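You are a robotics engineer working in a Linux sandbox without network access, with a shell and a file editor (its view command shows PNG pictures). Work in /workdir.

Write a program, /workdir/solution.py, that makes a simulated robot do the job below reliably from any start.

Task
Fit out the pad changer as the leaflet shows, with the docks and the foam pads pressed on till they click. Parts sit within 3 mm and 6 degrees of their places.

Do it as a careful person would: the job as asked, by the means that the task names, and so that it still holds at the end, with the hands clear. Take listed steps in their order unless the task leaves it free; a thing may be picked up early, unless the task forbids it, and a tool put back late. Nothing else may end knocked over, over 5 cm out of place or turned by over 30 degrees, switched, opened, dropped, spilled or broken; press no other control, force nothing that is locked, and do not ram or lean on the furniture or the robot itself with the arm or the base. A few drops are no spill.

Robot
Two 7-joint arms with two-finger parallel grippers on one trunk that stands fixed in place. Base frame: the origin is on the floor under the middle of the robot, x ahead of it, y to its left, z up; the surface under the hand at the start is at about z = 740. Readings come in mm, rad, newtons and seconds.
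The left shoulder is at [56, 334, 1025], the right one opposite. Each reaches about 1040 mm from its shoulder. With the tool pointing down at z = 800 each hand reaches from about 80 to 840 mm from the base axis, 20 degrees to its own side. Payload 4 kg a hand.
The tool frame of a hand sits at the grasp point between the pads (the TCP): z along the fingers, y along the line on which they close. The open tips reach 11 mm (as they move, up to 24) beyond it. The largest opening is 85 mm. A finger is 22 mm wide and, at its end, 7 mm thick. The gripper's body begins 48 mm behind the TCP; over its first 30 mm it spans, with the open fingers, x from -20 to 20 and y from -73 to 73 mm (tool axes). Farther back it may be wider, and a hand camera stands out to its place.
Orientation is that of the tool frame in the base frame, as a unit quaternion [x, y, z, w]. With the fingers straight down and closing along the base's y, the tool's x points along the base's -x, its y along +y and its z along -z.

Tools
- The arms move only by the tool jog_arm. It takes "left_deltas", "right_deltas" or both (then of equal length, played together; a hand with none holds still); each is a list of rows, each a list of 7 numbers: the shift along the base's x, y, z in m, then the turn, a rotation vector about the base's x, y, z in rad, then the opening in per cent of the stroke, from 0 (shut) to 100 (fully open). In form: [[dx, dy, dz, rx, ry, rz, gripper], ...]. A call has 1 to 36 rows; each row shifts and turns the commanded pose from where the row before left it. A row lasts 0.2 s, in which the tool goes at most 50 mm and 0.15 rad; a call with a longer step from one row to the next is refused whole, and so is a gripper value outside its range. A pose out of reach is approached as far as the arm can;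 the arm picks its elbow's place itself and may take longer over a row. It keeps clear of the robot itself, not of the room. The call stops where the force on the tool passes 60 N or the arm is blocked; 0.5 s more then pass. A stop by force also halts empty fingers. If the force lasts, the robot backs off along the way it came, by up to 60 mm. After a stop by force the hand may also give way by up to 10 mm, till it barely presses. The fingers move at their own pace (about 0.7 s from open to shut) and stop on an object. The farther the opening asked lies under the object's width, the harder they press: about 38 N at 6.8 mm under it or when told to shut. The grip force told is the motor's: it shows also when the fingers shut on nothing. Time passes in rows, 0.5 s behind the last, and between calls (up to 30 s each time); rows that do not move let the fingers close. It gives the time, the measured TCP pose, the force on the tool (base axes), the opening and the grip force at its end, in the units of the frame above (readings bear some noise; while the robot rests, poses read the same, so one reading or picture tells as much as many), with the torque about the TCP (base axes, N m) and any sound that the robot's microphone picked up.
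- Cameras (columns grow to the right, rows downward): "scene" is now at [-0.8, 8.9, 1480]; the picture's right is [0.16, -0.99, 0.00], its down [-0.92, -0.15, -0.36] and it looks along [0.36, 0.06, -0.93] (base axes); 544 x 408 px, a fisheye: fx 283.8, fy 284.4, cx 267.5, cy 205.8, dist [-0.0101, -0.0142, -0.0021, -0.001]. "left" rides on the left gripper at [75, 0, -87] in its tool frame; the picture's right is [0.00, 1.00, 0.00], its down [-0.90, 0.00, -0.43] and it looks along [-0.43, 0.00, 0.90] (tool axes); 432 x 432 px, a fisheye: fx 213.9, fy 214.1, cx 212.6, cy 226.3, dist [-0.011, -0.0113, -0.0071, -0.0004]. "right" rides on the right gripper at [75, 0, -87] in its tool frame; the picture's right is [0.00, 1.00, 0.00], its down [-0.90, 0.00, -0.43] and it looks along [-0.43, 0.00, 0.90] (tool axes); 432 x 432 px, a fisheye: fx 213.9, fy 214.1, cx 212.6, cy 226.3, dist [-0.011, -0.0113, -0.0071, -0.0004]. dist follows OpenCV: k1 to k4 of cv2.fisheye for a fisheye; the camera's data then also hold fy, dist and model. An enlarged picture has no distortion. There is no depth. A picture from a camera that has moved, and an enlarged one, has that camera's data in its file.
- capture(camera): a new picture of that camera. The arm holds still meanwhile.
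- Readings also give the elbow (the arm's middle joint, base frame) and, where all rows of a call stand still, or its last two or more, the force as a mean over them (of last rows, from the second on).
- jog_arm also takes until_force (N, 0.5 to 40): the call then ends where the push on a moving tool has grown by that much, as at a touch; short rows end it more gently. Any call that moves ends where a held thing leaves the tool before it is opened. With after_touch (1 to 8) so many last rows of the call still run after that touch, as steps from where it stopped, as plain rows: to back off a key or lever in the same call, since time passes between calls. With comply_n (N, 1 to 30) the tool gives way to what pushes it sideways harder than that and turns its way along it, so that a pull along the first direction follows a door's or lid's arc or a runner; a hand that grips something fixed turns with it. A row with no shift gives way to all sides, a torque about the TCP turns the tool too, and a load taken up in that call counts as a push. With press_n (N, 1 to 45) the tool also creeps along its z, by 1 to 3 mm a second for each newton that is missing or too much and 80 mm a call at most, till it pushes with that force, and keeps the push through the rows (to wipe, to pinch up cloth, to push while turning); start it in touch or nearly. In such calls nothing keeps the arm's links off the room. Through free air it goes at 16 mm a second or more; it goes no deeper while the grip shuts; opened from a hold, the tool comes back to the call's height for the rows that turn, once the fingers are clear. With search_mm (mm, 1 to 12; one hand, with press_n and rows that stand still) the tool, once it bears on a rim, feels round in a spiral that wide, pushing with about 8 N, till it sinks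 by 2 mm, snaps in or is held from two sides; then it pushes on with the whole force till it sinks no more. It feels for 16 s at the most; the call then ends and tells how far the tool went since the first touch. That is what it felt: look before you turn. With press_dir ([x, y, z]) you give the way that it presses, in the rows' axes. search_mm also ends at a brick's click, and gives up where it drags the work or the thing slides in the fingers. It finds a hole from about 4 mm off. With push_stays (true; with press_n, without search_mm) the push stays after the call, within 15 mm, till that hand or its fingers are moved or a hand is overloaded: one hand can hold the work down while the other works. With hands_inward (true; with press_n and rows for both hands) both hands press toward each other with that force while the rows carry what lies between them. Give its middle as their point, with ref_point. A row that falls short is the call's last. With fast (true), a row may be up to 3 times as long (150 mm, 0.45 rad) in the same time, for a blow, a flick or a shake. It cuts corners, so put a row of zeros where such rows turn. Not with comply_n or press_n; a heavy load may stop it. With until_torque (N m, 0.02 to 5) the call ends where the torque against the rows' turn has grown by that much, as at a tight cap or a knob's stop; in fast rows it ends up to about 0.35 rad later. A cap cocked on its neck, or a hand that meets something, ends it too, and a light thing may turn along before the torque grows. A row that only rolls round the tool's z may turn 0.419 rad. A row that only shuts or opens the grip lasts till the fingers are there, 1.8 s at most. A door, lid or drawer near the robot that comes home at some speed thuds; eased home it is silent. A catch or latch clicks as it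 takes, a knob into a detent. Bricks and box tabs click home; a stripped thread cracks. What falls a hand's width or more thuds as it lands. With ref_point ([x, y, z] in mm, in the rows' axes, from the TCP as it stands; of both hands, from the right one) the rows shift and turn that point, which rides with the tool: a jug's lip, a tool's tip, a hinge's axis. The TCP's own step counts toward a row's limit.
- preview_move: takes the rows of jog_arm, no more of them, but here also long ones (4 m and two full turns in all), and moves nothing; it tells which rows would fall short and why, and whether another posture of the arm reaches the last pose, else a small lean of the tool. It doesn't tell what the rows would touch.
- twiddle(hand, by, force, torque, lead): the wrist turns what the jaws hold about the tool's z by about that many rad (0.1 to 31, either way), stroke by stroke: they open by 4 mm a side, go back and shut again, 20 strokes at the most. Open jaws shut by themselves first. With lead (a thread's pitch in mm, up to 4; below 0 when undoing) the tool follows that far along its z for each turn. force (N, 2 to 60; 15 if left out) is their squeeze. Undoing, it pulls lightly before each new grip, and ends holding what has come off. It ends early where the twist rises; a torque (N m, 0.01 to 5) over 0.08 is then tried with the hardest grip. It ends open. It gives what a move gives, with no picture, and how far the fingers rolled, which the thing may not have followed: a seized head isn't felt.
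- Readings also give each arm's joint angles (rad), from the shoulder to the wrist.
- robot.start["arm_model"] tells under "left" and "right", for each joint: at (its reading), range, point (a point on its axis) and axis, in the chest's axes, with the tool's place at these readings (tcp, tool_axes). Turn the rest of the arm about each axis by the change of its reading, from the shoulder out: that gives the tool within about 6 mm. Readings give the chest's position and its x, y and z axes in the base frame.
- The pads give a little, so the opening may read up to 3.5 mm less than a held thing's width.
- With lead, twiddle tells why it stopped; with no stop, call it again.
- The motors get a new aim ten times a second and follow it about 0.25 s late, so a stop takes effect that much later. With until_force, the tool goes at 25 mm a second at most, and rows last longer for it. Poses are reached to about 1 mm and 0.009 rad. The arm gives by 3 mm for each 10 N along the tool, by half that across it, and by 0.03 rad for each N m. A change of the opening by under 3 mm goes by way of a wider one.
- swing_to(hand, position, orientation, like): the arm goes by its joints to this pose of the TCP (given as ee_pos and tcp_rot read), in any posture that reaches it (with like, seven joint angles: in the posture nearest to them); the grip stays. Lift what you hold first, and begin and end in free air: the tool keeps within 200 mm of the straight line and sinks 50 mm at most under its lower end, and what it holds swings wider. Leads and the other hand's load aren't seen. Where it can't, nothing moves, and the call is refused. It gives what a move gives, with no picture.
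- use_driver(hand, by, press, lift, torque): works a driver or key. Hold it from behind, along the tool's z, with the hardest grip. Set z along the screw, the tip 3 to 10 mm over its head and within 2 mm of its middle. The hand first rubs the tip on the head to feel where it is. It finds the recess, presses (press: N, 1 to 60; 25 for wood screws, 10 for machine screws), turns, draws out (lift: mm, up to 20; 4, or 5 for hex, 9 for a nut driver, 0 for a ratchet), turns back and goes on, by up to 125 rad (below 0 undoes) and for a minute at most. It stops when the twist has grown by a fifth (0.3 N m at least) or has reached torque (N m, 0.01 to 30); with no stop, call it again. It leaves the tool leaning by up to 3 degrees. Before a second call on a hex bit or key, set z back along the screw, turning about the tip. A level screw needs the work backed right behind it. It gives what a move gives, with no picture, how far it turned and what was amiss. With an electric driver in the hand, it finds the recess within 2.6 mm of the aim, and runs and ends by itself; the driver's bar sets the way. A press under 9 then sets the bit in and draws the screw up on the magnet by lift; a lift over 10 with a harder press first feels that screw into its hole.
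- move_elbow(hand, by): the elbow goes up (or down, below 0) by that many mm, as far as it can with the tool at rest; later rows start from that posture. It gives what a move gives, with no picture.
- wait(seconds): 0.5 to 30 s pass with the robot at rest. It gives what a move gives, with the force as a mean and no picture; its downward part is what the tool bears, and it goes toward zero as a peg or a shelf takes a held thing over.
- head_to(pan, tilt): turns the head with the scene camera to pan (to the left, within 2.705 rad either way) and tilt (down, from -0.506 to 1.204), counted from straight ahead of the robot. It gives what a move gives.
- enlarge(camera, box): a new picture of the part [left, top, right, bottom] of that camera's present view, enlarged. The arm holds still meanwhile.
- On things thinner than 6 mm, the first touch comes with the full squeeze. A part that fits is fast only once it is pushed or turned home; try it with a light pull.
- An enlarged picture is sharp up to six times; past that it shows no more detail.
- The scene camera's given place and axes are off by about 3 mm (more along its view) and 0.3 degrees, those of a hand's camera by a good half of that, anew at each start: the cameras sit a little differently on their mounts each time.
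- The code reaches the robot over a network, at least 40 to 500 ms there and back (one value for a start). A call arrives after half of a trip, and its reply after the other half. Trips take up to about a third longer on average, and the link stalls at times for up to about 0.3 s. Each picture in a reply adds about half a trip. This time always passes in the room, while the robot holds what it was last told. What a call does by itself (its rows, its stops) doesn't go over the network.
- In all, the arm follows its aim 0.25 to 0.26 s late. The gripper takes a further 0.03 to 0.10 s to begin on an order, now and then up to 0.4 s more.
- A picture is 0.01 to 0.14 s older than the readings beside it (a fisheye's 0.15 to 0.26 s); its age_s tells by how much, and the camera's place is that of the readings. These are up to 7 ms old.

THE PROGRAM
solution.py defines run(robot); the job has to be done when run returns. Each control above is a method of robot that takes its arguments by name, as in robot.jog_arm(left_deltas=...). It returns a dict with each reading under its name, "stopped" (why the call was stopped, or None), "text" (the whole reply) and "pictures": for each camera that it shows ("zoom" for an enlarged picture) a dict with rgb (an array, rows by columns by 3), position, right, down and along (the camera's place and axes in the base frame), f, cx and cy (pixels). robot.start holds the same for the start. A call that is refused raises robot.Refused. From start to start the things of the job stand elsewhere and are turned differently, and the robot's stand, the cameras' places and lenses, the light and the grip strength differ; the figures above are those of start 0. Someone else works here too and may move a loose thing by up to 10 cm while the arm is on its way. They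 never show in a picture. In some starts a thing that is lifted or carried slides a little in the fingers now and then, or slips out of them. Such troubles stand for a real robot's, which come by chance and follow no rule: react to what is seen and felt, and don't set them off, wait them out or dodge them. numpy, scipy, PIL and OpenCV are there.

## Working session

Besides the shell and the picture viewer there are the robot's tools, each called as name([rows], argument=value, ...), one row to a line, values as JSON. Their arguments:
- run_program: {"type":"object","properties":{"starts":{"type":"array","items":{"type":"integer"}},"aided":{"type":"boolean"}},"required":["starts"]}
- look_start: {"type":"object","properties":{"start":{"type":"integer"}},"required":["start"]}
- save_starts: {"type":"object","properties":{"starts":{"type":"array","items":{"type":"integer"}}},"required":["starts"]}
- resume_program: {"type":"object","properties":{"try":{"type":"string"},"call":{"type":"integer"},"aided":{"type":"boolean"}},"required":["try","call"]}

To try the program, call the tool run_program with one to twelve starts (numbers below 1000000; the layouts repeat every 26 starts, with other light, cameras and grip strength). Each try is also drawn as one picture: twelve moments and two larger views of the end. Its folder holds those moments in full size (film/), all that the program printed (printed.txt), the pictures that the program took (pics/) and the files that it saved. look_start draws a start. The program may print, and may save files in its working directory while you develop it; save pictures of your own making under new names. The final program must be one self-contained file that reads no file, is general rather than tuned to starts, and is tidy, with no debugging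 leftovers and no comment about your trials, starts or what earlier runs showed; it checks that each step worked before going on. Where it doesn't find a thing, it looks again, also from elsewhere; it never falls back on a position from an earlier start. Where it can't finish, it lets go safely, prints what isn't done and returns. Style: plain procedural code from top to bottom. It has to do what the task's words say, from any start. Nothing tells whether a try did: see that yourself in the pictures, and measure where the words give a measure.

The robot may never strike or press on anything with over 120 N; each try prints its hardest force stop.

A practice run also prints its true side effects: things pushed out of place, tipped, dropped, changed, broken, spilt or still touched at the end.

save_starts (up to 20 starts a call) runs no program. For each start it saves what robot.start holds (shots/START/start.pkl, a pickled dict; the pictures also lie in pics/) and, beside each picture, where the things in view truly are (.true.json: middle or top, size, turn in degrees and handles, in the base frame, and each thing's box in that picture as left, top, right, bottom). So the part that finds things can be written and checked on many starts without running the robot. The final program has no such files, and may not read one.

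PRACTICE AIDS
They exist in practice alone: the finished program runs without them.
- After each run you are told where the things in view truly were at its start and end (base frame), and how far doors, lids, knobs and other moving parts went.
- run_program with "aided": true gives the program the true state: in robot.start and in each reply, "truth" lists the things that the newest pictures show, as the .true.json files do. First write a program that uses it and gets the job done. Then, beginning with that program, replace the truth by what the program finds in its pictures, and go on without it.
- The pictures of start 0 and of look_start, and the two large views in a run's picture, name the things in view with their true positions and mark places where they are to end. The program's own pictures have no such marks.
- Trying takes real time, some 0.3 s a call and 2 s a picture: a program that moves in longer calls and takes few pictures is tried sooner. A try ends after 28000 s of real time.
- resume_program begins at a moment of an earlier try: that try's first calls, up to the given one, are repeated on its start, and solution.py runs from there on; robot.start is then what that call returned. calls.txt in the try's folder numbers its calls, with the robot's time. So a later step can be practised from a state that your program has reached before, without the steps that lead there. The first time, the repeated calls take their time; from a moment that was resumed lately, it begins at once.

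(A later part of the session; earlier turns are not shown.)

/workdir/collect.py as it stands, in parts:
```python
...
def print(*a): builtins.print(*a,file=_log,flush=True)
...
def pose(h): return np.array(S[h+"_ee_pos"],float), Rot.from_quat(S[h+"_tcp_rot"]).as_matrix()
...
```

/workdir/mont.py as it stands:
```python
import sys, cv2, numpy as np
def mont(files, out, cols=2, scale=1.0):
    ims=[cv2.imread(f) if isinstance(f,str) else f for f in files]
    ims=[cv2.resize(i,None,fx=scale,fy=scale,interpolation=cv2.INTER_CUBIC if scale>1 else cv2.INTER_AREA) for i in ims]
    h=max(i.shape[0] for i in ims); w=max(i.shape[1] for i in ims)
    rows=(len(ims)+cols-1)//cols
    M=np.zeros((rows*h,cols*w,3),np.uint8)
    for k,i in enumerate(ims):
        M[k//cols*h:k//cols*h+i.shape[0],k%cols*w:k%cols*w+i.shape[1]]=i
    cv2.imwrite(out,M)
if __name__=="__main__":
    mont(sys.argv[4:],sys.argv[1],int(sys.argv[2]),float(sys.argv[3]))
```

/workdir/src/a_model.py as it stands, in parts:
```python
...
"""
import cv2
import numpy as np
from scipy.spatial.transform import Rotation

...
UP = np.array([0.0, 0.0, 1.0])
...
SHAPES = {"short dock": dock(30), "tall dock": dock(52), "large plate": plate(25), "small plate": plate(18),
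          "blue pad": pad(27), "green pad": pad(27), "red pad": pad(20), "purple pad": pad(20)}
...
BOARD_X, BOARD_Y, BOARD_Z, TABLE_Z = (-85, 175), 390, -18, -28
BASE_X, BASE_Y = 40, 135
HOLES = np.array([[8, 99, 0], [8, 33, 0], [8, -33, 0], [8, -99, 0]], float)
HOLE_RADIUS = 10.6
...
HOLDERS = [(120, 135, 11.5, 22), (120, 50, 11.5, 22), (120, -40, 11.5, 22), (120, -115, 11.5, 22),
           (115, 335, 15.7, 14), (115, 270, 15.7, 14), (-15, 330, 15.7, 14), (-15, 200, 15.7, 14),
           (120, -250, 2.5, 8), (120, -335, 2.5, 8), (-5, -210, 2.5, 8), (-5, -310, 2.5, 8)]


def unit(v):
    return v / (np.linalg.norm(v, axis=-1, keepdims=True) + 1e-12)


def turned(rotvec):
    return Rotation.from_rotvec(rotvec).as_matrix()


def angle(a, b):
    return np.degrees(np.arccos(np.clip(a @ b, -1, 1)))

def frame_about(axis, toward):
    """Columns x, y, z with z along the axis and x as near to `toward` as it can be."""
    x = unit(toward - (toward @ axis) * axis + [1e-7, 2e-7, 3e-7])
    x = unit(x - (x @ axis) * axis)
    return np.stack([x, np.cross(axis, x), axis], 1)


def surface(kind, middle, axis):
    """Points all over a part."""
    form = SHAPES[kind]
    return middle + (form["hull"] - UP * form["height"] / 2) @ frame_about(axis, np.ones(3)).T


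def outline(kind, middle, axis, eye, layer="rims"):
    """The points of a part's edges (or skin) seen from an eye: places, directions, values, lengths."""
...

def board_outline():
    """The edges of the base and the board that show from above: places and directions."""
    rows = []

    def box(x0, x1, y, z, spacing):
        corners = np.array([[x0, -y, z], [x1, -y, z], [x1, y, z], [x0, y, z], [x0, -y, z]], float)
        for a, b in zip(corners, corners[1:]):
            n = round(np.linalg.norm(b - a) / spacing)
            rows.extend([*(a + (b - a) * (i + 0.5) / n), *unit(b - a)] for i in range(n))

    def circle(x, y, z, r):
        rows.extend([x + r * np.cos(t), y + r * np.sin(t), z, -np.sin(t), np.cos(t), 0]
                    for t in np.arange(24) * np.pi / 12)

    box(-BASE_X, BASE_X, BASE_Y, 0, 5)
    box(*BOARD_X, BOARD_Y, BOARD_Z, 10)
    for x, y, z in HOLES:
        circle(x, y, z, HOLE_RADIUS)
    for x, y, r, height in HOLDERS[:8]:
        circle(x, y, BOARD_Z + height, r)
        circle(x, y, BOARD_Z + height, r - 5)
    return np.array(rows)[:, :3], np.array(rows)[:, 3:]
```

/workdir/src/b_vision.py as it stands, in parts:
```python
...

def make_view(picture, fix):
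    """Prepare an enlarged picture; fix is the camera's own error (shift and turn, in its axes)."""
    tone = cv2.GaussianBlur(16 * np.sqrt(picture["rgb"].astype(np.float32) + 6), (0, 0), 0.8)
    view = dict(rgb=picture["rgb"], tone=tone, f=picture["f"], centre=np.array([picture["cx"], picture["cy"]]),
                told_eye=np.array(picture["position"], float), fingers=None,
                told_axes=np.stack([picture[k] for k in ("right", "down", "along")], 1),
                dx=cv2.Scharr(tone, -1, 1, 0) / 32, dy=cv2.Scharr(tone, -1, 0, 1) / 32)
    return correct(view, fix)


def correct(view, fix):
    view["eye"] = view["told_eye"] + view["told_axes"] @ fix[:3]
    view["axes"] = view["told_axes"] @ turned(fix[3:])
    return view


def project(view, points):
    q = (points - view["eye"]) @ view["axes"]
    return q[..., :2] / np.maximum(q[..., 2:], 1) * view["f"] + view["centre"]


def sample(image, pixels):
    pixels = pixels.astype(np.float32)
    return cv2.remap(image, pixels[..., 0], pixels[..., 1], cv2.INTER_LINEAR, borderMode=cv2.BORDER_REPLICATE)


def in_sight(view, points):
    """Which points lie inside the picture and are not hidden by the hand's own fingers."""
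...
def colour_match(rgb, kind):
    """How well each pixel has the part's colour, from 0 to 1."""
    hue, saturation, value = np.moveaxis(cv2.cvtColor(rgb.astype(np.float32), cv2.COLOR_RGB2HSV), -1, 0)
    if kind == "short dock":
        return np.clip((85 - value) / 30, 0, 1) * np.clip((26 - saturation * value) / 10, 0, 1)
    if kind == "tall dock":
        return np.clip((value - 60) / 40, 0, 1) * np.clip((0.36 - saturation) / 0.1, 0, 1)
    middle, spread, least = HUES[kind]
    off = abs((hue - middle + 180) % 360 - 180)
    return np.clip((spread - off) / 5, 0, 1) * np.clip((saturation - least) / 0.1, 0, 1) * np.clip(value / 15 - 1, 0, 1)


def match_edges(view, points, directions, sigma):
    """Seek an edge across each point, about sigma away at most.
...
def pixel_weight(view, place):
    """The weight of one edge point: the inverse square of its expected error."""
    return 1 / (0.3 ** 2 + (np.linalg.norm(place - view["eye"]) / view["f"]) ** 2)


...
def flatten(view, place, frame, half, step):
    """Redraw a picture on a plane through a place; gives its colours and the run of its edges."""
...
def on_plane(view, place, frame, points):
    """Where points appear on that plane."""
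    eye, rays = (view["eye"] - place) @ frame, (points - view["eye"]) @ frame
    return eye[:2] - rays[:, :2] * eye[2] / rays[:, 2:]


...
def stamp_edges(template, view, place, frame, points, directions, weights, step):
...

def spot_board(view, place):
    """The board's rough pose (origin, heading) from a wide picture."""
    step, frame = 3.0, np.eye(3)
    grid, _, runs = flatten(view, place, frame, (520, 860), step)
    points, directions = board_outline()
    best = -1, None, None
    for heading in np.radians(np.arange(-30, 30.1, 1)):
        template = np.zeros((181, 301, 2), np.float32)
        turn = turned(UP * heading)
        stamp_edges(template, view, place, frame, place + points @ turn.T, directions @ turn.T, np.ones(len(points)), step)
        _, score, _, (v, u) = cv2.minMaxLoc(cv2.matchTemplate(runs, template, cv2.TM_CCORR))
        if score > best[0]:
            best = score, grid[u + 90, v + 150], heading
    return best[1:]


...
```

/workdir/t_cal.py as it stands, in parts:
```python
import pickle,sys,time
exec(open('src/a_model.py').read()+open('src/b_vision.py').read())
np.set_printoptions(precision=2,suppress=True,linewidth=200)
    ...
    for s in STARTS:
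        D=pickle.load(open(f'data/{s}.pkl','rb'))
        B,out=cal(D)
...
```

```bash
cd /workdir && python3 - <<'E'
s=open('src/a_model.py').read()
s=s.replace('''import cv2
import numpy as np
''','''from types import SimpleNamespace

import cv2
import numpy as np
''')
a=s.index('def board_outline');
s=s[:a]+'''def line(a, b, spacing):
    a, b = np.array(a, float), np.array(b, float)
    n = round(np.linalg.norm(b - a) / spacing)
    return [[*(a + (b - a) * (i + 0.5) / n), *unit(b - a)] for i in range(n)]


def board_outline():
    """The edges of the base and the board that show from above: places and directions."""
    rows = []
    for (x0, x1), y, z, spacing in (((-BASE_X, BASE_X), BASE_Y, 0, 5), (BOARD_X, BOARD_Y, BOARD_Z, 10)):
        corners = [[x0, -y, z], [x1, -y, z], [x1, y, z], [x0, y, z], [x0, -y, z]]
        for a, b in zip(corners, corners[1:]):
            rows += line(a, b, spacing)
    circles = [(x, y, 0, HOLE_RADIUS) for x, y in HOLES]
    circles += [(x, y, BOARD_Z + height, r - wall) for x, y, r, height in HOLDERS if r > 5 for wall in (0, 5)]
    for x, y, z, r in circles:
        rows += [[x + r * np.cos(t), y + r * np.sin(t), z, -np.sin(t), np.cos(t), 0] for t in np.arange(24) * np.pi / 12]
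    return np.array(rows)[:, :3], np.array(rows)[:, 3:]


def leaflet_outline():
    """The leaflet's border and panel lines, from the middle of its lower edge."""
    up, left = np.array([np.sin(LEAFLET_LEAN), 0, np.cos(LEAFLET_LEAN)]), np.array([0, 1.0, 0])
    rows = []
    for v in (0, 96, 184, 272, LEAFLET_HEIGHT):
        rows += line(v * up - LEAFLET_Y * left, v * up + LEAFLET_Y * left, 8)
    for u in (-LEAFLET_Y, -67.5, 67.5, LEAFLET_Y):
        rows += line(u * left, u * left + 272 * up, 8)
    return np.array(rows)[:, :3], np.array(rows)[:, 3:]
'''
s=s.replace("HOLES = np.array([[8, 99, 0], [8, 33, 0], [8, -33, 0], [8, -99, 0]], float)","HOLES = [(8, 99), (8, 33), (8, -33), (8, -99)]")
s=s.replace('''(-5, -310, 2.5, 8)]
''','''(-5, -310, 2.5, 8)]
BOARD_COLOUR = np.array([76, 88, 100])
LEAFLET_Y, LEAFLET_HEIGHT, LEAFLET_LEAN = 212, 302, 0.5

# The leaflet's steps in their order. Each seat: part, hole (from the left), height of the part's
# middle over the base, how deep it goes in, and whether it clicks.
STEPS = [[("short dock", 0, 3, 12, True), ("short dock", 2, 3, 12, True)],
         [("tall dock", 1, 14, 12, True), ("tall dock", 3, 14, 12, True)],
         [("large plate", 0, 19, 20, False), ("large plate", 2, 19, 20, False)],
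         [("small plate", 1, 41, 20, False), ("small plate", 3, 41, 20, False)],
         [("blue pad", 0, 42, 8, True), ("green pad", 2, 42, 8, True)],
         [("purple pad", 1, 64, 8, True), ("red pad", 3, 64, 8, True)]]
''')
open('src/a_model.py','w').write(s)

s=open('src/b_vision.py').read()
a=s.index('def spot_board')
s=s[:a]+'''def spot_fixture(model, view, place, half):
    """The rough pose (origin, heading) of the board or the leaflet, up to `half` away from a place."""
    step, frame = 3.0, np.eye(3)
    points, directions = model
    turns = [turned(UP * heading) for heading in np.radians(np.arange(-20, 20.1, 1))]
    rim = np.ceil(np.max([abs(on_plane(view, place, frame, place + points @ t.T)).max(0) for t in turns], 0) / step)
    grid, _, runs = flatten(view, place, frame, half + rim * step, step)
    found = []
    for turn in turns:
        template = np.zeros((*(2 * rim.astype(int) + 1), 2), np.float32)
        stamp_edges(template, view, place, frame, place + points @ turn.T, directions @ turn.T, np.ones(len(points)), step)
        _, score, _, (v, u) = cv2.minMaxLoc(cv2.matchTemplate(runs, template, cv2.TM_CCORR))
        found.append((score, grid[u + int(rim[0]), v + int(rim[1])], np.arctan2(turn[1, 0], turn[0, 0])))
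    return np.append(*max(found, key=lambda entry: entry[0])[1:])


def fit_fixture(model, stand, slack, views, camera_slack=(1e-3, 1e-6), sigmas=(5, 4, 3, 2, 1.5, 1, 0.7, 0.5, 0.4, 0.4)):
    """Fit a fixture's stand (origin and heading) and one camera's error to its views, each within its slack.

    Gives the stand, the camera's error and the share of the edges that were found.
    """
    places, runs = model
    slack = np.concatenate([slack, np.repeat(camera_slack, 3)])
    expected = values = np.concatenate([stand, views[0]["fix"]])
    for sigma in sigmas:
        matrix, vector = np.diag(1 / slack ** 2), (expected - values) / slack ** 2
        turn, hits, total = turned(UP * values[3]), 0, 1e-9
        points = values[:3] + places @ turn.T
        for view in views:
            correct(view, values[4:])
            across, miss, fit, shown = match_edges(view, points, runs @ turn.T, sigma)
            slope = np.hstack([across, np.cross(points - values[:3], across)[:, 2:], -across @ view["told_axes"],
                               -np.cross(points - view["eye"], across) @ view["told_axes"]])
            weights = fit * shown * pixel_weight(view, values[:3]) * 0.3
            matrix += slope.T * weights @ slope
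            vector += slope.T @ (weights * miss)
            hits, total = hits + (fit * shown).sum(), total + shown.sum()
        values = values + np.linalg.solve(matrix, vector)
    for view in views:
        correct(view, values[4:])
    return values[:4], values[4:], hits / total


def colour_gain(views, stand):
    """The factors for red, green and blue that give the board its proper colour."""
    x, y = np.meshgrid([-60, 60, 80, 150], np.arange(-360, 361, 10))
    points = stand[:3] + np.stack([x.ravel(), y.ravel(), np.full(x.size, BOARD_Z)], 1) @ turned(UP * stand[3]).T
    colours = [sample(view["rgb"], project(view, points)[None])[0, in_sight(view, points)] for view in views]
    return BOARD_COLOUR / np.maximum(np.median(np.vstack(colours), 0), 1)
'''
s=s.replace('''def make_view(picture, fix):
    """Prepare an enlarged picture; fix is the camera's own error (shift and turn, in its axes)."""''','''def make_view(picture, fix, gain):
    """Prepare an enlarged picture, allowing for the camera's error (shift and turn, in its axes) and cast."""''')
s=s.replace('''    view = dict(rgb=picture["rgb"], tone=tone, f=picture["f"], centre=np.array([picture["cx"], picture["cy"]]),
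                told_eye=np.array(picture["position"], float), fingers=None,''','''    view = dict(rgb=(picture["rgb"] * gain).astype(np.float32), tone=tone, fingers=None,
                f=picture["f"], centre=np.array([picture["cx"], picture["cy"]]),
                told_eye=np.array(picture["position"], float),''')
s=s.replace('''def correct(view, fix):
''','''def correct(view, fix):
    view["fix"] = fix
''')
s=s.replace('''cv2.cvtColor(rgb.astype(np.float32), cv2.COLOR_RGB2HSV)''','''cv2.cvtColor(rgb, cv2.COLOR_RGB2HSV)''')
s=s.replace('''        return np.clip((85 - value) / 30, 0, 1) * np.clip((26 - saturation * value) / 10, 0, 1)''','''        return np.clip((88 - value) / 25, 0, 1) * np.clip((25 - saturation * value) / 8, 0, 1)''')
s=s.replace('''        return np.clip((value - 60) / 40, 0, 1) * np.clip((0.36 - saturation) / 0.1, 0, 1)''','''        return np.clip((value - 65) / 40, 0, 1) * np.clip((0.21 - saturation) / 0.07, 0, 1)''')
open('src/b_vision.py','w').write(s)
E
cat > src/c_plan.py <<'E'


# ---------------------------------------------------------------- the hand and the room around it
# A pose of a hand is [x, y, z, yaw, lean along x, lean along y]; straight lines between poses keep the wrist's winding.
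# A hold is the middle and the axis of a part in the tool's frame.

SIDE = {"left": 1, "right": -1}
FINGERS_DOWN = np.diag([-1.0, 1.0, -1.0])
RISE = np.array([0, 0, 1.0, 0, 0, 0])
STROKE, GAP_MARGIN, LOOK_HEIGHT = 85, 12, 75
MAP_CORNER, MAP_SIZE = np.array([-420, -760]), (900, 1520)
# Room kept round the hand, sideways and below, and the cost of a pose that lacks it.
MARGINS = [(1, 1, np.inf), (3, 2, 5), (6, 3, 2), (11, 3, 0.7)]


def rotation_of(pose):
    return turned([pose[5], -pose[4], 0]) @ turned(UP * pose[3]) @ FINGERS_DOWN


def pose_of(tcp, rotation, near_yaw):
    lean = unit(rotation[:2, 2]) * np.arccos(np.clip(-rotation[2, 2], -1, 1))
    flat = turned([-lean[1], lean[0], 0]) @ rotation @ FINGERS_DOWN
    yaw = near_yaw + (np.arctan2(flat[1, 0], flat[0, 0]) - near_yaw + np.pi) % (2 * np.pi) - np.pi
    return np.array([*tcp, yaw, *lean])


def fingertip(gap):
    """How far the fingers reach beyond the TCP at an opening."""
    return 11 + 57.15 * (np.sqrt(1 - (gap / 114.3 - 0.0997) ** 2) - 0.765)


def hand_boxes(gap):
    """The fingers, the gripper's body, the wrist and the cameras, as boxes in the tool's frame."""
    half, tip = gap / 2, fingertip(gap)
    finger = np.array([[[-11, half, tip - 38], [11, half + 7, tip]],
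                       [[-8, half + 7, tip - 38], [8, half + 15, tip - 9]],
                       [[-20, half, tip - 58], [20, half + 33, tip - 33]]])
    return np.vstack([finger, finger[:, ::-1] * [1, -1, 1],
                      [[[-20, -73, -100], [20, 73, -45]], [[-46, -46, -340], [46, 46, -78]],
                       [[40, -22, -125], [100, 22, -68]], [[0, -50, -200], [85, 50, -140]]]])


def hand_points(gap):
    points = []
    for box in hand_boxes(gap):
        spacing = 4 if box[:, 2].max() > 0 else 9 if box[:, 2].max() > -70 else 16
        counts = np.ceil(abs(box[1] - box[0]) / spacing).astype(int) + 1
        cells = np.indices(counts).reshape(3, -1).T / (counts - 1)
        points.append(box[0] + (box[1] - box[0]) * cells[((cells == 0) | (cells == 1)).any(1)])
    return np.vstack(points)


def strain(hand, tcp, rotations):
    """What it costs the arm to take each pose (infinite if out of reach), and the yaw that its wrist would have."""
    side, fingers = SIDE[hand], rotations[:, :, 2]
    arm = tcp - 309.5 * fingers - [58, 332 * side, 1025]
    length = np.linalg.norm(arm, axis=1)
    along, outward = unit(arm), np.array([0, 0.3 * side, 1])
    cos = np.clip((420.8 ** 2 - 314.3 ** 2 + length ** 2) / (2 * 420.8 * length), -1, 1)[:, None]
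    forearm = unit(arm - 420.8 * (cos * along + np.sqrt(1 - cos ** 2) * unit(outward - (along @ outward)[:, None] * along)))
    bend = np.arccos(np.clip((forearm * fingers).sum(1), -1, 1))
    hinge = unit(np.cross(forearm, fingers))
    twist = np.arccos(np.clip((hinge * unit(np.cross(outward, along))).sum(1), -1, 1))
    roll = side * np.arctan2(-(hinge * rotations[:, :, 0]).sum(1), (hinge * rotations[:, :, 1]).sum(1)) % (2 * np.pi)
    tilt = np.arccos(np.clip(-fingers[:, 2], -1, 1))
    cost = ((tilt / 0.55) ** 2 + (np.maximum(length - 630, 0) / 40) ** 2 + (np.maximum(330 - length, 0) / 40) ** 2
            + (np.maximum(bend - 1.7, 0) / 0.15) ** 2 + (np.maximum(0.5 - bend, 0) / 0.15) ** 2
            + (twist / 1.3) ** 4 + ((roll - np.pi) / 2.4) ** 6 + 0.1 * roll)
    beyond = (length > 712) | (length < 250) | (bend > 2) | (abs(roll - np.pi) > 2.9) | (tilt > 1.3)
    return np.where(beyond, np.inf, cost), np.arctan2(-hinge[:, 0], hinge[:, 1]) + side * roll


def on_board(job, local):
    return job.board[:3] + np.array(local, float) @ turned(UP * job.board[3]).T


def map_cells(job, points):
    """The map's cells under points, and the points' heights over the table."""
    local = (points - job.board[:3]) @ turned(UP * job.board[3])
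    cells = np.clip(np.round(local[..., :2] - MAP_CORNER).astype(int), 0, np.array(MAP_SIZE) - 1)
    return (cells[..., 0], cells[..., 1]), local[..., 2] - TABLE_Z


def map_fixtures(job):
    """Map the heights over the table of what parts rest on (ground) and of all that stays put (fixtures)."""
    x, y = np.indices(MAP_SIZE) + MAP_CORNER[:, None, None]
    ground = np.where((x >= BOARD_X[0]) & (x <= BOARD_X[1]) & (abs(y) <= BOARD_Y), BOARD_Z - TABLE_Z, 0)
    ground[(abs(x) <= BASE_X) & (abs(y) <= BASE_Y)] = -TABLE_Z
    cleats = (abs(x) <= BASE_X + 10) & (abs(y) <= BASE_Y + 10)
    fixtures = np.maximum(ground, cleats * (BOARD_Z - TABLE_Z + 8))
    for hx, hy, r, height in HOLDERS:
        fixtures[(x - hx) ** 2 + (y - hy) ** 2 <= r ** 2] = BOARD_Z - TABLE_Z + height
    # The table beyond the board's ends holds other things, which the hand passes high above.
    fixtures[(y < -BOARD_Y - 100) | (y > BOARD_Y + 190)] = 255
    if job.leaflet is not None:
        foot, heading = (job.leaflet[:3] - job.board[:3]) @ turned(UP * job.board[3]), job.leaflet[3] - job.board[3]
        behind = (x - foot[0]) * np.cos(heading) + (y - foot[1]) * np.sin(heading)
        beside = (y - foot[1]) * np.cos(heading) - (x - foot[0]) * np.sin(heading)
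        ramp = np.clip((behind + 2) / np.tan(LEAFLET_LEAN), 0, 255) * (abs(beside) <= LEAFLET_Y + 3)
        fixtures = np.maximum(fixtures, ramp)
    job.ground, job.fixtures = ground.astype(np.uint8), fixtures.astype(np.uint8)


def map_room(job, without=None):
    """Map the fixtures and all parts but one, grown by each margin."""
    heights = job.fixtures.copy()
    for part in job.loose + [seat for seat in job.seats if seat["filled"]]:
        if part is not without:
            (u, v), z = map_cells(job, surface(part["kind"], part["middle"], part["axis"]))
            layers = np.zeros_like(heights)
            for level in np.arange(z.max() - 0.5, max(z.min(), 0), -2)[::-1]:
                corners = cv2.convexHull(np.stack([v, u], 1)[z >= level].astype(np.int32))
                cv2.fillConvexPoly(layers, corners, int(min(level + 2, z.max() + 0.5)))
            heights = np.maximum(heights, layers)
    job.room = [cv2.dilate(heights, cv2.getStructuringElement(cv2.MORPH_ELLIPSE, (2 * side + 1,) * 2))
                for side, _, _ in MARGINS]


def crowding(job, points):
    """What it costs to have each set of points so near to other things (infinite if they would touch)."""
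    cells, z = map_cells(job, points)
    cost = np.zeros(len(points))
    for heights, (_, below, price) in zip(job.room[::-1], MARGINS[::-1]):
        cost[(z < heights[cells] + float(below)).any(1)] = price
    return cost


def route(job, start, goal, points):
    """The corners of a way that keeps the given points of the tool well over everything."""
    poses = np.linspace(start, goal, 2 + int(np.linalg.norm((goal - start) * [1, 1, 0, 120, 150, 150]) / 12))
    cells, z = map_cells(job, np.array([[*pose[:2], 0] + points @ rotation_of(pose).T for pose in poses]))
    level = (job.room[-1][cells] - z).max() + 18
    return [pose + RISE * max(level - pose[2], 0) for pose in (start, goal)] + [goal]


def resting(job, kind, slack):
    """Equations for a part that lies on the ground."""
    def prior(middle, axis):
        cells, z = map_cells(job, surface(kind, middle, axis))
        return [(RISE / slack, np.clip((job.ground[cells] - z).max(), -6, 6) / slack)]
    return prior


def pinched(tcp, rotation):
    """Equations for a part that is centred and squared by the fingers."""
    across = rotation[:, 1]
    return lambda middle, axis: [(np.array([*across * 2, 0, 0, 0]), 2 * across @ (tcp - middle)),
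                                 (np.array([0, 0, 0, *np.cross(axis, across) * 80]), -80 * across @ axis)]


# ---------------------------------------------------------------- choosing grasps

def width(kind):
    return 2 * SHAPES[kind]["radius"]


def holds(kind):
    """The ways to hold a part across its width, each with the cost of a slight grip."""
    low, high = SHAPES[kind]["grip"]
    band, tip = np.arange(low + 0.5, high), fingertip(width(kind))
    spots = [(low + high) / 2] + [high - inset for inset in (4, 10) if high - inset > (low + high) / 2 + 3]
    found = []
    for slant in np.radians(np.arange(-168, 181, 12)):
        axis = np.array([np.sin(slant), 0, -np.cos(slant)])
        for spot in spots:
            for depth in (5, 8, 13):
                middle = UP * (tip - depth) - axis * spot
                x, _, z = (middle + band[:, None] * axis).T
                gripped = ((abs(x) < 10) & (z < tip - 1.5)).sum()
                if gripped >= 7:
                    found.append(((middle, axis), 0.25 * max(min(len(band), 18) - gripped, 0) + 0.12 * (13 - depth)))
    return found


def stances(job, hand, hold, points, middle, axis, rolls=24):
    """The poses in which a hand has its part at a given place, as (cost, pose), the cheapest first."""
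    toward = UP if abs(axis[2]) < 0.99 else on_board(job, [1, 0, 0]) - job.board[:3]
    spins = turned(np.outer(np.arange(rolls) * 2 * np.pi / rolls, UP))
    rotations = frame_about(axis, toward) @ spins @ frame_about(hold[1], np.cross([0, 1, 0], hold[1])).T
    tcps = middle - rotations @ hold[0]
    cost, yaws = strain(hand, tcps, rotations)
    cost += (rotations[:, 2, 1] / 0.25) ** 2
    open_ones = np.nonzero(cost < 25)[0]
    cost = cost[open_ones] + crowding(job, tcps[open_ones, None] + points @ rotations[open_ones].transpose(0, 2, 1))
    return [(cost[i], pose_of(tcps[k], rotations[k], yaws[k]))
            for i, k in zip(np.argsort(cost), open_ones[np.argsort(cost)]) if cost[i] < np.inf]


def finger_sweep(kind):
    """The hand's points, both shut on a part and open round it."""
    shut = hand_points(width(kind))
    return np.vstack([hand_points(width(kind) + GAP_MARGIN), shut[shut[:, 2] > 5]])


def plans(job, part, goals):
    """The ways to pick a part up and bring it to one of the goals, the cheapest first."""
    points, found = finger_sweep(part["kind"]), []
    for hand in SIDE:
        here = job.pose[hand]
        near = np.linalg.norm(here[:3] - part["middle"]) < 200
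        for hold, price in holds(part["kind"]):
            picks = stances(job, hand, hold, points, part["middle"], part["axis"])
            for goal in goals if picks else []:
                ends = stances(job, hand, hold, points, goal["middle"], goal["axis"])[:4]
                for cost, pick in picks[:6]:
                    cost += price + goal.get("price", 0) + (min(4 * abs(pick - here)[3:].sum(), 2) if near else 2)
                    found += [dict(cost=cost + more + 0.25 * abs(end[3] - pick[3]), hand=hand, hold=hold,
                                   pick=pick, end=end, goal=goal) for more, end in ends]
    return sorted(found, key=lambda plan: plan["cost"])


def set_downs(job, kind):
    """Poses in which a part can be left on a free patch of the table, in front of the board."""
    patches = [on_board(job, [x, y, TABLE_Z]) for x in (-150, -185) for y in range(-240, 241, 30)]
    ring = np.array([[r * np.cos(t), r * np.sin(t), 4] for r in range(0, 121, 15) for t in np.arange(0, 6.28, 0.2)])

    def drawback(patch):
        cells, _ = map_cells(job, patch + ring)
        taken = np.linalg.norm(ring[job.room[-1][cells] > 12], axis=1)
        return abs(patch[1]) - 6 * taken.min(initial=110)

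    patch, goals = min(patches, key=drawback), []
    tilts = (np.pi / 2, 1.05) if "plate" in kind else (np.pi / 2,)
    for axis in [UP] + [np.array([np.sin(t) * np.cos(h), np.sin(t) * np.sin(h), np.cos(t)])
                        for t in tilts for h in np.arange(8) * np.pi / 4]:
        middle = patch - UP * surface(kind, np.zeros(3), axis)[:, 2].min()
        goals.append(dict(kind=kind, middle=middle, axis=axis, price=0 if axis is UP else 5))
    return goals
E
cat > t_common.py <<'E'
import pickle,sys,time,os,glob
exec(''.join(open(f).read() for f in sorted(glob.glob('/workdir/src/[a-y]_*.py'))))
from mont import mont
np.set_printoptions(precision=2,suppress=True,linewidth=200)
STARTS=(1,2,3,4,6,8,9,10)
def kind_of(t): return t['name'].replace('spot ','').replace('backing ','')
def load(s):
    D=pickle.load(open(f'data/{s}.pkl','rb'))
    B=np.array([t for t in D['truth'] if 'base' in t['name']][0]['centre'])+[0,0,9]
    fix={};gain={}
    st=np.append(B,0)
    for h in('left','right','scene'):
        views=[make_view(p,np.zeros(6),1) for p in (D['base'][h] if h!='scene' else D['head'])]
        st,fix[h],sc=fit_fixture(board_outline(),st,[1,1,.1,1e-4] if h=='left' else [1e-3,1e-3,1e-3,1e-5],views,(2,.004) if h!='scene' else (4,.006))
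        gain[h]=colour_gain(views,st)
    D['B'],D['fix'],D['gain']=st[:3],fix,gain
    job=SimpleNamespace(board=st,leaflet=None,loose=[],seats=[])
    D['view']=lambda p,h:make_view(p,fix[h],gain[h])
    return D,job
def draw(view,parts,scale=2):
    im=cv2.resize(np.clip(view['rgb'][...,::-1],0,255).astype(np.uint8),None,fx=scale,fy=scale,interpolation=cv2.INTER_CUBIC)
    for p in parts:
        P=outline(p['kind'],p['middle'],p['axis'],view['eye'])[0]
        for u,v in (project(view,P)+.5)*scale-.5: cv2.circle(im,(int(round(u)),int(round(v))),1,(255,0,255),-1)
    return im
E
cat > t_arm.py <<'E'
from t_common import *
D,job=load(1)
for h,c,p,q,j,e in D['log'][::5]:
    R=Rotation.from_quat(q).as_matrix();p=np.array(p)
    cost,yaw=strain(h,p[None],R[None])
    print(h,p,'yaw %.2f'%c[1],c[2],'->',pose_of(p,R,yaw[0])[3:],'near %.2f'%yaw[0],'cost %.1f'%cost[0],'q5-7',np.array(j[4:]))
ims=[]
for s in (1,9):
    D,job=load(s);v=D['view'](D['right'],'scene')
    im=draw(v,[],1.5)
    ps=np.array([270,-340,1150,-1.5,0,0.]);R=rotation_of(ps)
    for b in hand_boxes(85):
        C=np.array([[b[i,0],b[j,1],b[k,2]] for i in (0,1) for j in (0,1) for k in (0,1)])
        px=(project(v,ps[:3]+C@R.T)*1.5).astype(int)
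        for i in range(8):
            for m in (1,2,4):
                if not i&m: cv2.line(im,tuple(px[i].tolist()),tuple(px[i|m].tolist()),(0,255,255),1)
    ims.append(im)
    t0=time.time();vl=D['view'](D['leaflet'],'scene')
    st=spot_fixture(leaflet_outline(),vl,D['B']+[220,0,-28],np.array([70,120]))
    st2,_,sc=fit_fixture(leaflet_outline(),st,[20,20,.1,.1],[vl],sigmas=(6,4,3,2,1.5))
    print(st-job.board,st2-job.board,sc,time.time()-t0)
mont(ims[:1],'v/b.png',1)
print(len(hand_points(50)),len(finger_sweep('blue pad')),{k:len(holds(k)) for k in SHAPES})
E
python3 t_arm.py
```

```text
left [ 442.5  123.2 1121. ] yaw 0.00 [0. 0.] -> [0. 0. 0.] near 0.00 cost 1.2 q5-7 [0.2  1.59 2.47]
left [555.2 -18.6 911.1] yaw 2.88 [ 0.24 -0.17] -> [ 2.88  0.24 -0.17] near 2.89 cost 0.7 q5-7 [ 0.    0.74 -0.35]
left [494.3 159.4 867.2] yaw 1.52 [ 0. -0.] -> [ 1.52  0.   -0.  ] near 1.52 cost 0.2 q5-7 [0.36 0.91 0.94]
left [609.3 281.1 896.4] yaw 0.50 [ 0. -0.] -> [ 0.5 -0.  -0. ] near 0.50 cost 0.9 q5-7 [0.58 1.22 2.14]
right [ 450.5 -199.1 1049.3] yaw -1.50 [0. 0.] -> [-1.5  0.  -0. ] near -1.50 cost 0.2 q5-7 [0.1  1.34 1.22]
right [ 517.2 -168.2  901.6] yaw -0.26 [0. 0.] -> [-0.25  0.    0.  ] near -0.25 cost 0.8 q5-7 [0.43 1.06 2.18]
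right [ 579.9 -315.   891.3] yaw -0.56 [0. 0.] -> [-0.56  0.   -0.  ] near -0.56 cost 0.8 q5-7 [0.36 1.07 2.27]
right [ 756.7 -396.4  861.6] yaw -1.99 [ 0.15 -0.01] -> [-1.99  0.15 -0.01] near -1.99 cost 1.4 q5-7 [0.13 1.14 1.18]
[223.    21.   -28.    -0.03] [222.59  19.17 -28.02  -0.03] 0.8568174828976058 1.0342774391174316
[241.    15.   -28.    -0.02] [240.21  13.91 -28.    -0.02] 0.8028696046980421 0.8081073760986328
2184 2408 {'short dock': 180, 'tall dock': 270, 'large plate': 90, 'small plate': 90, 'blue pad': 180, 'green pad': 180, 'red pad': 180, 'purple pad': 180}
```

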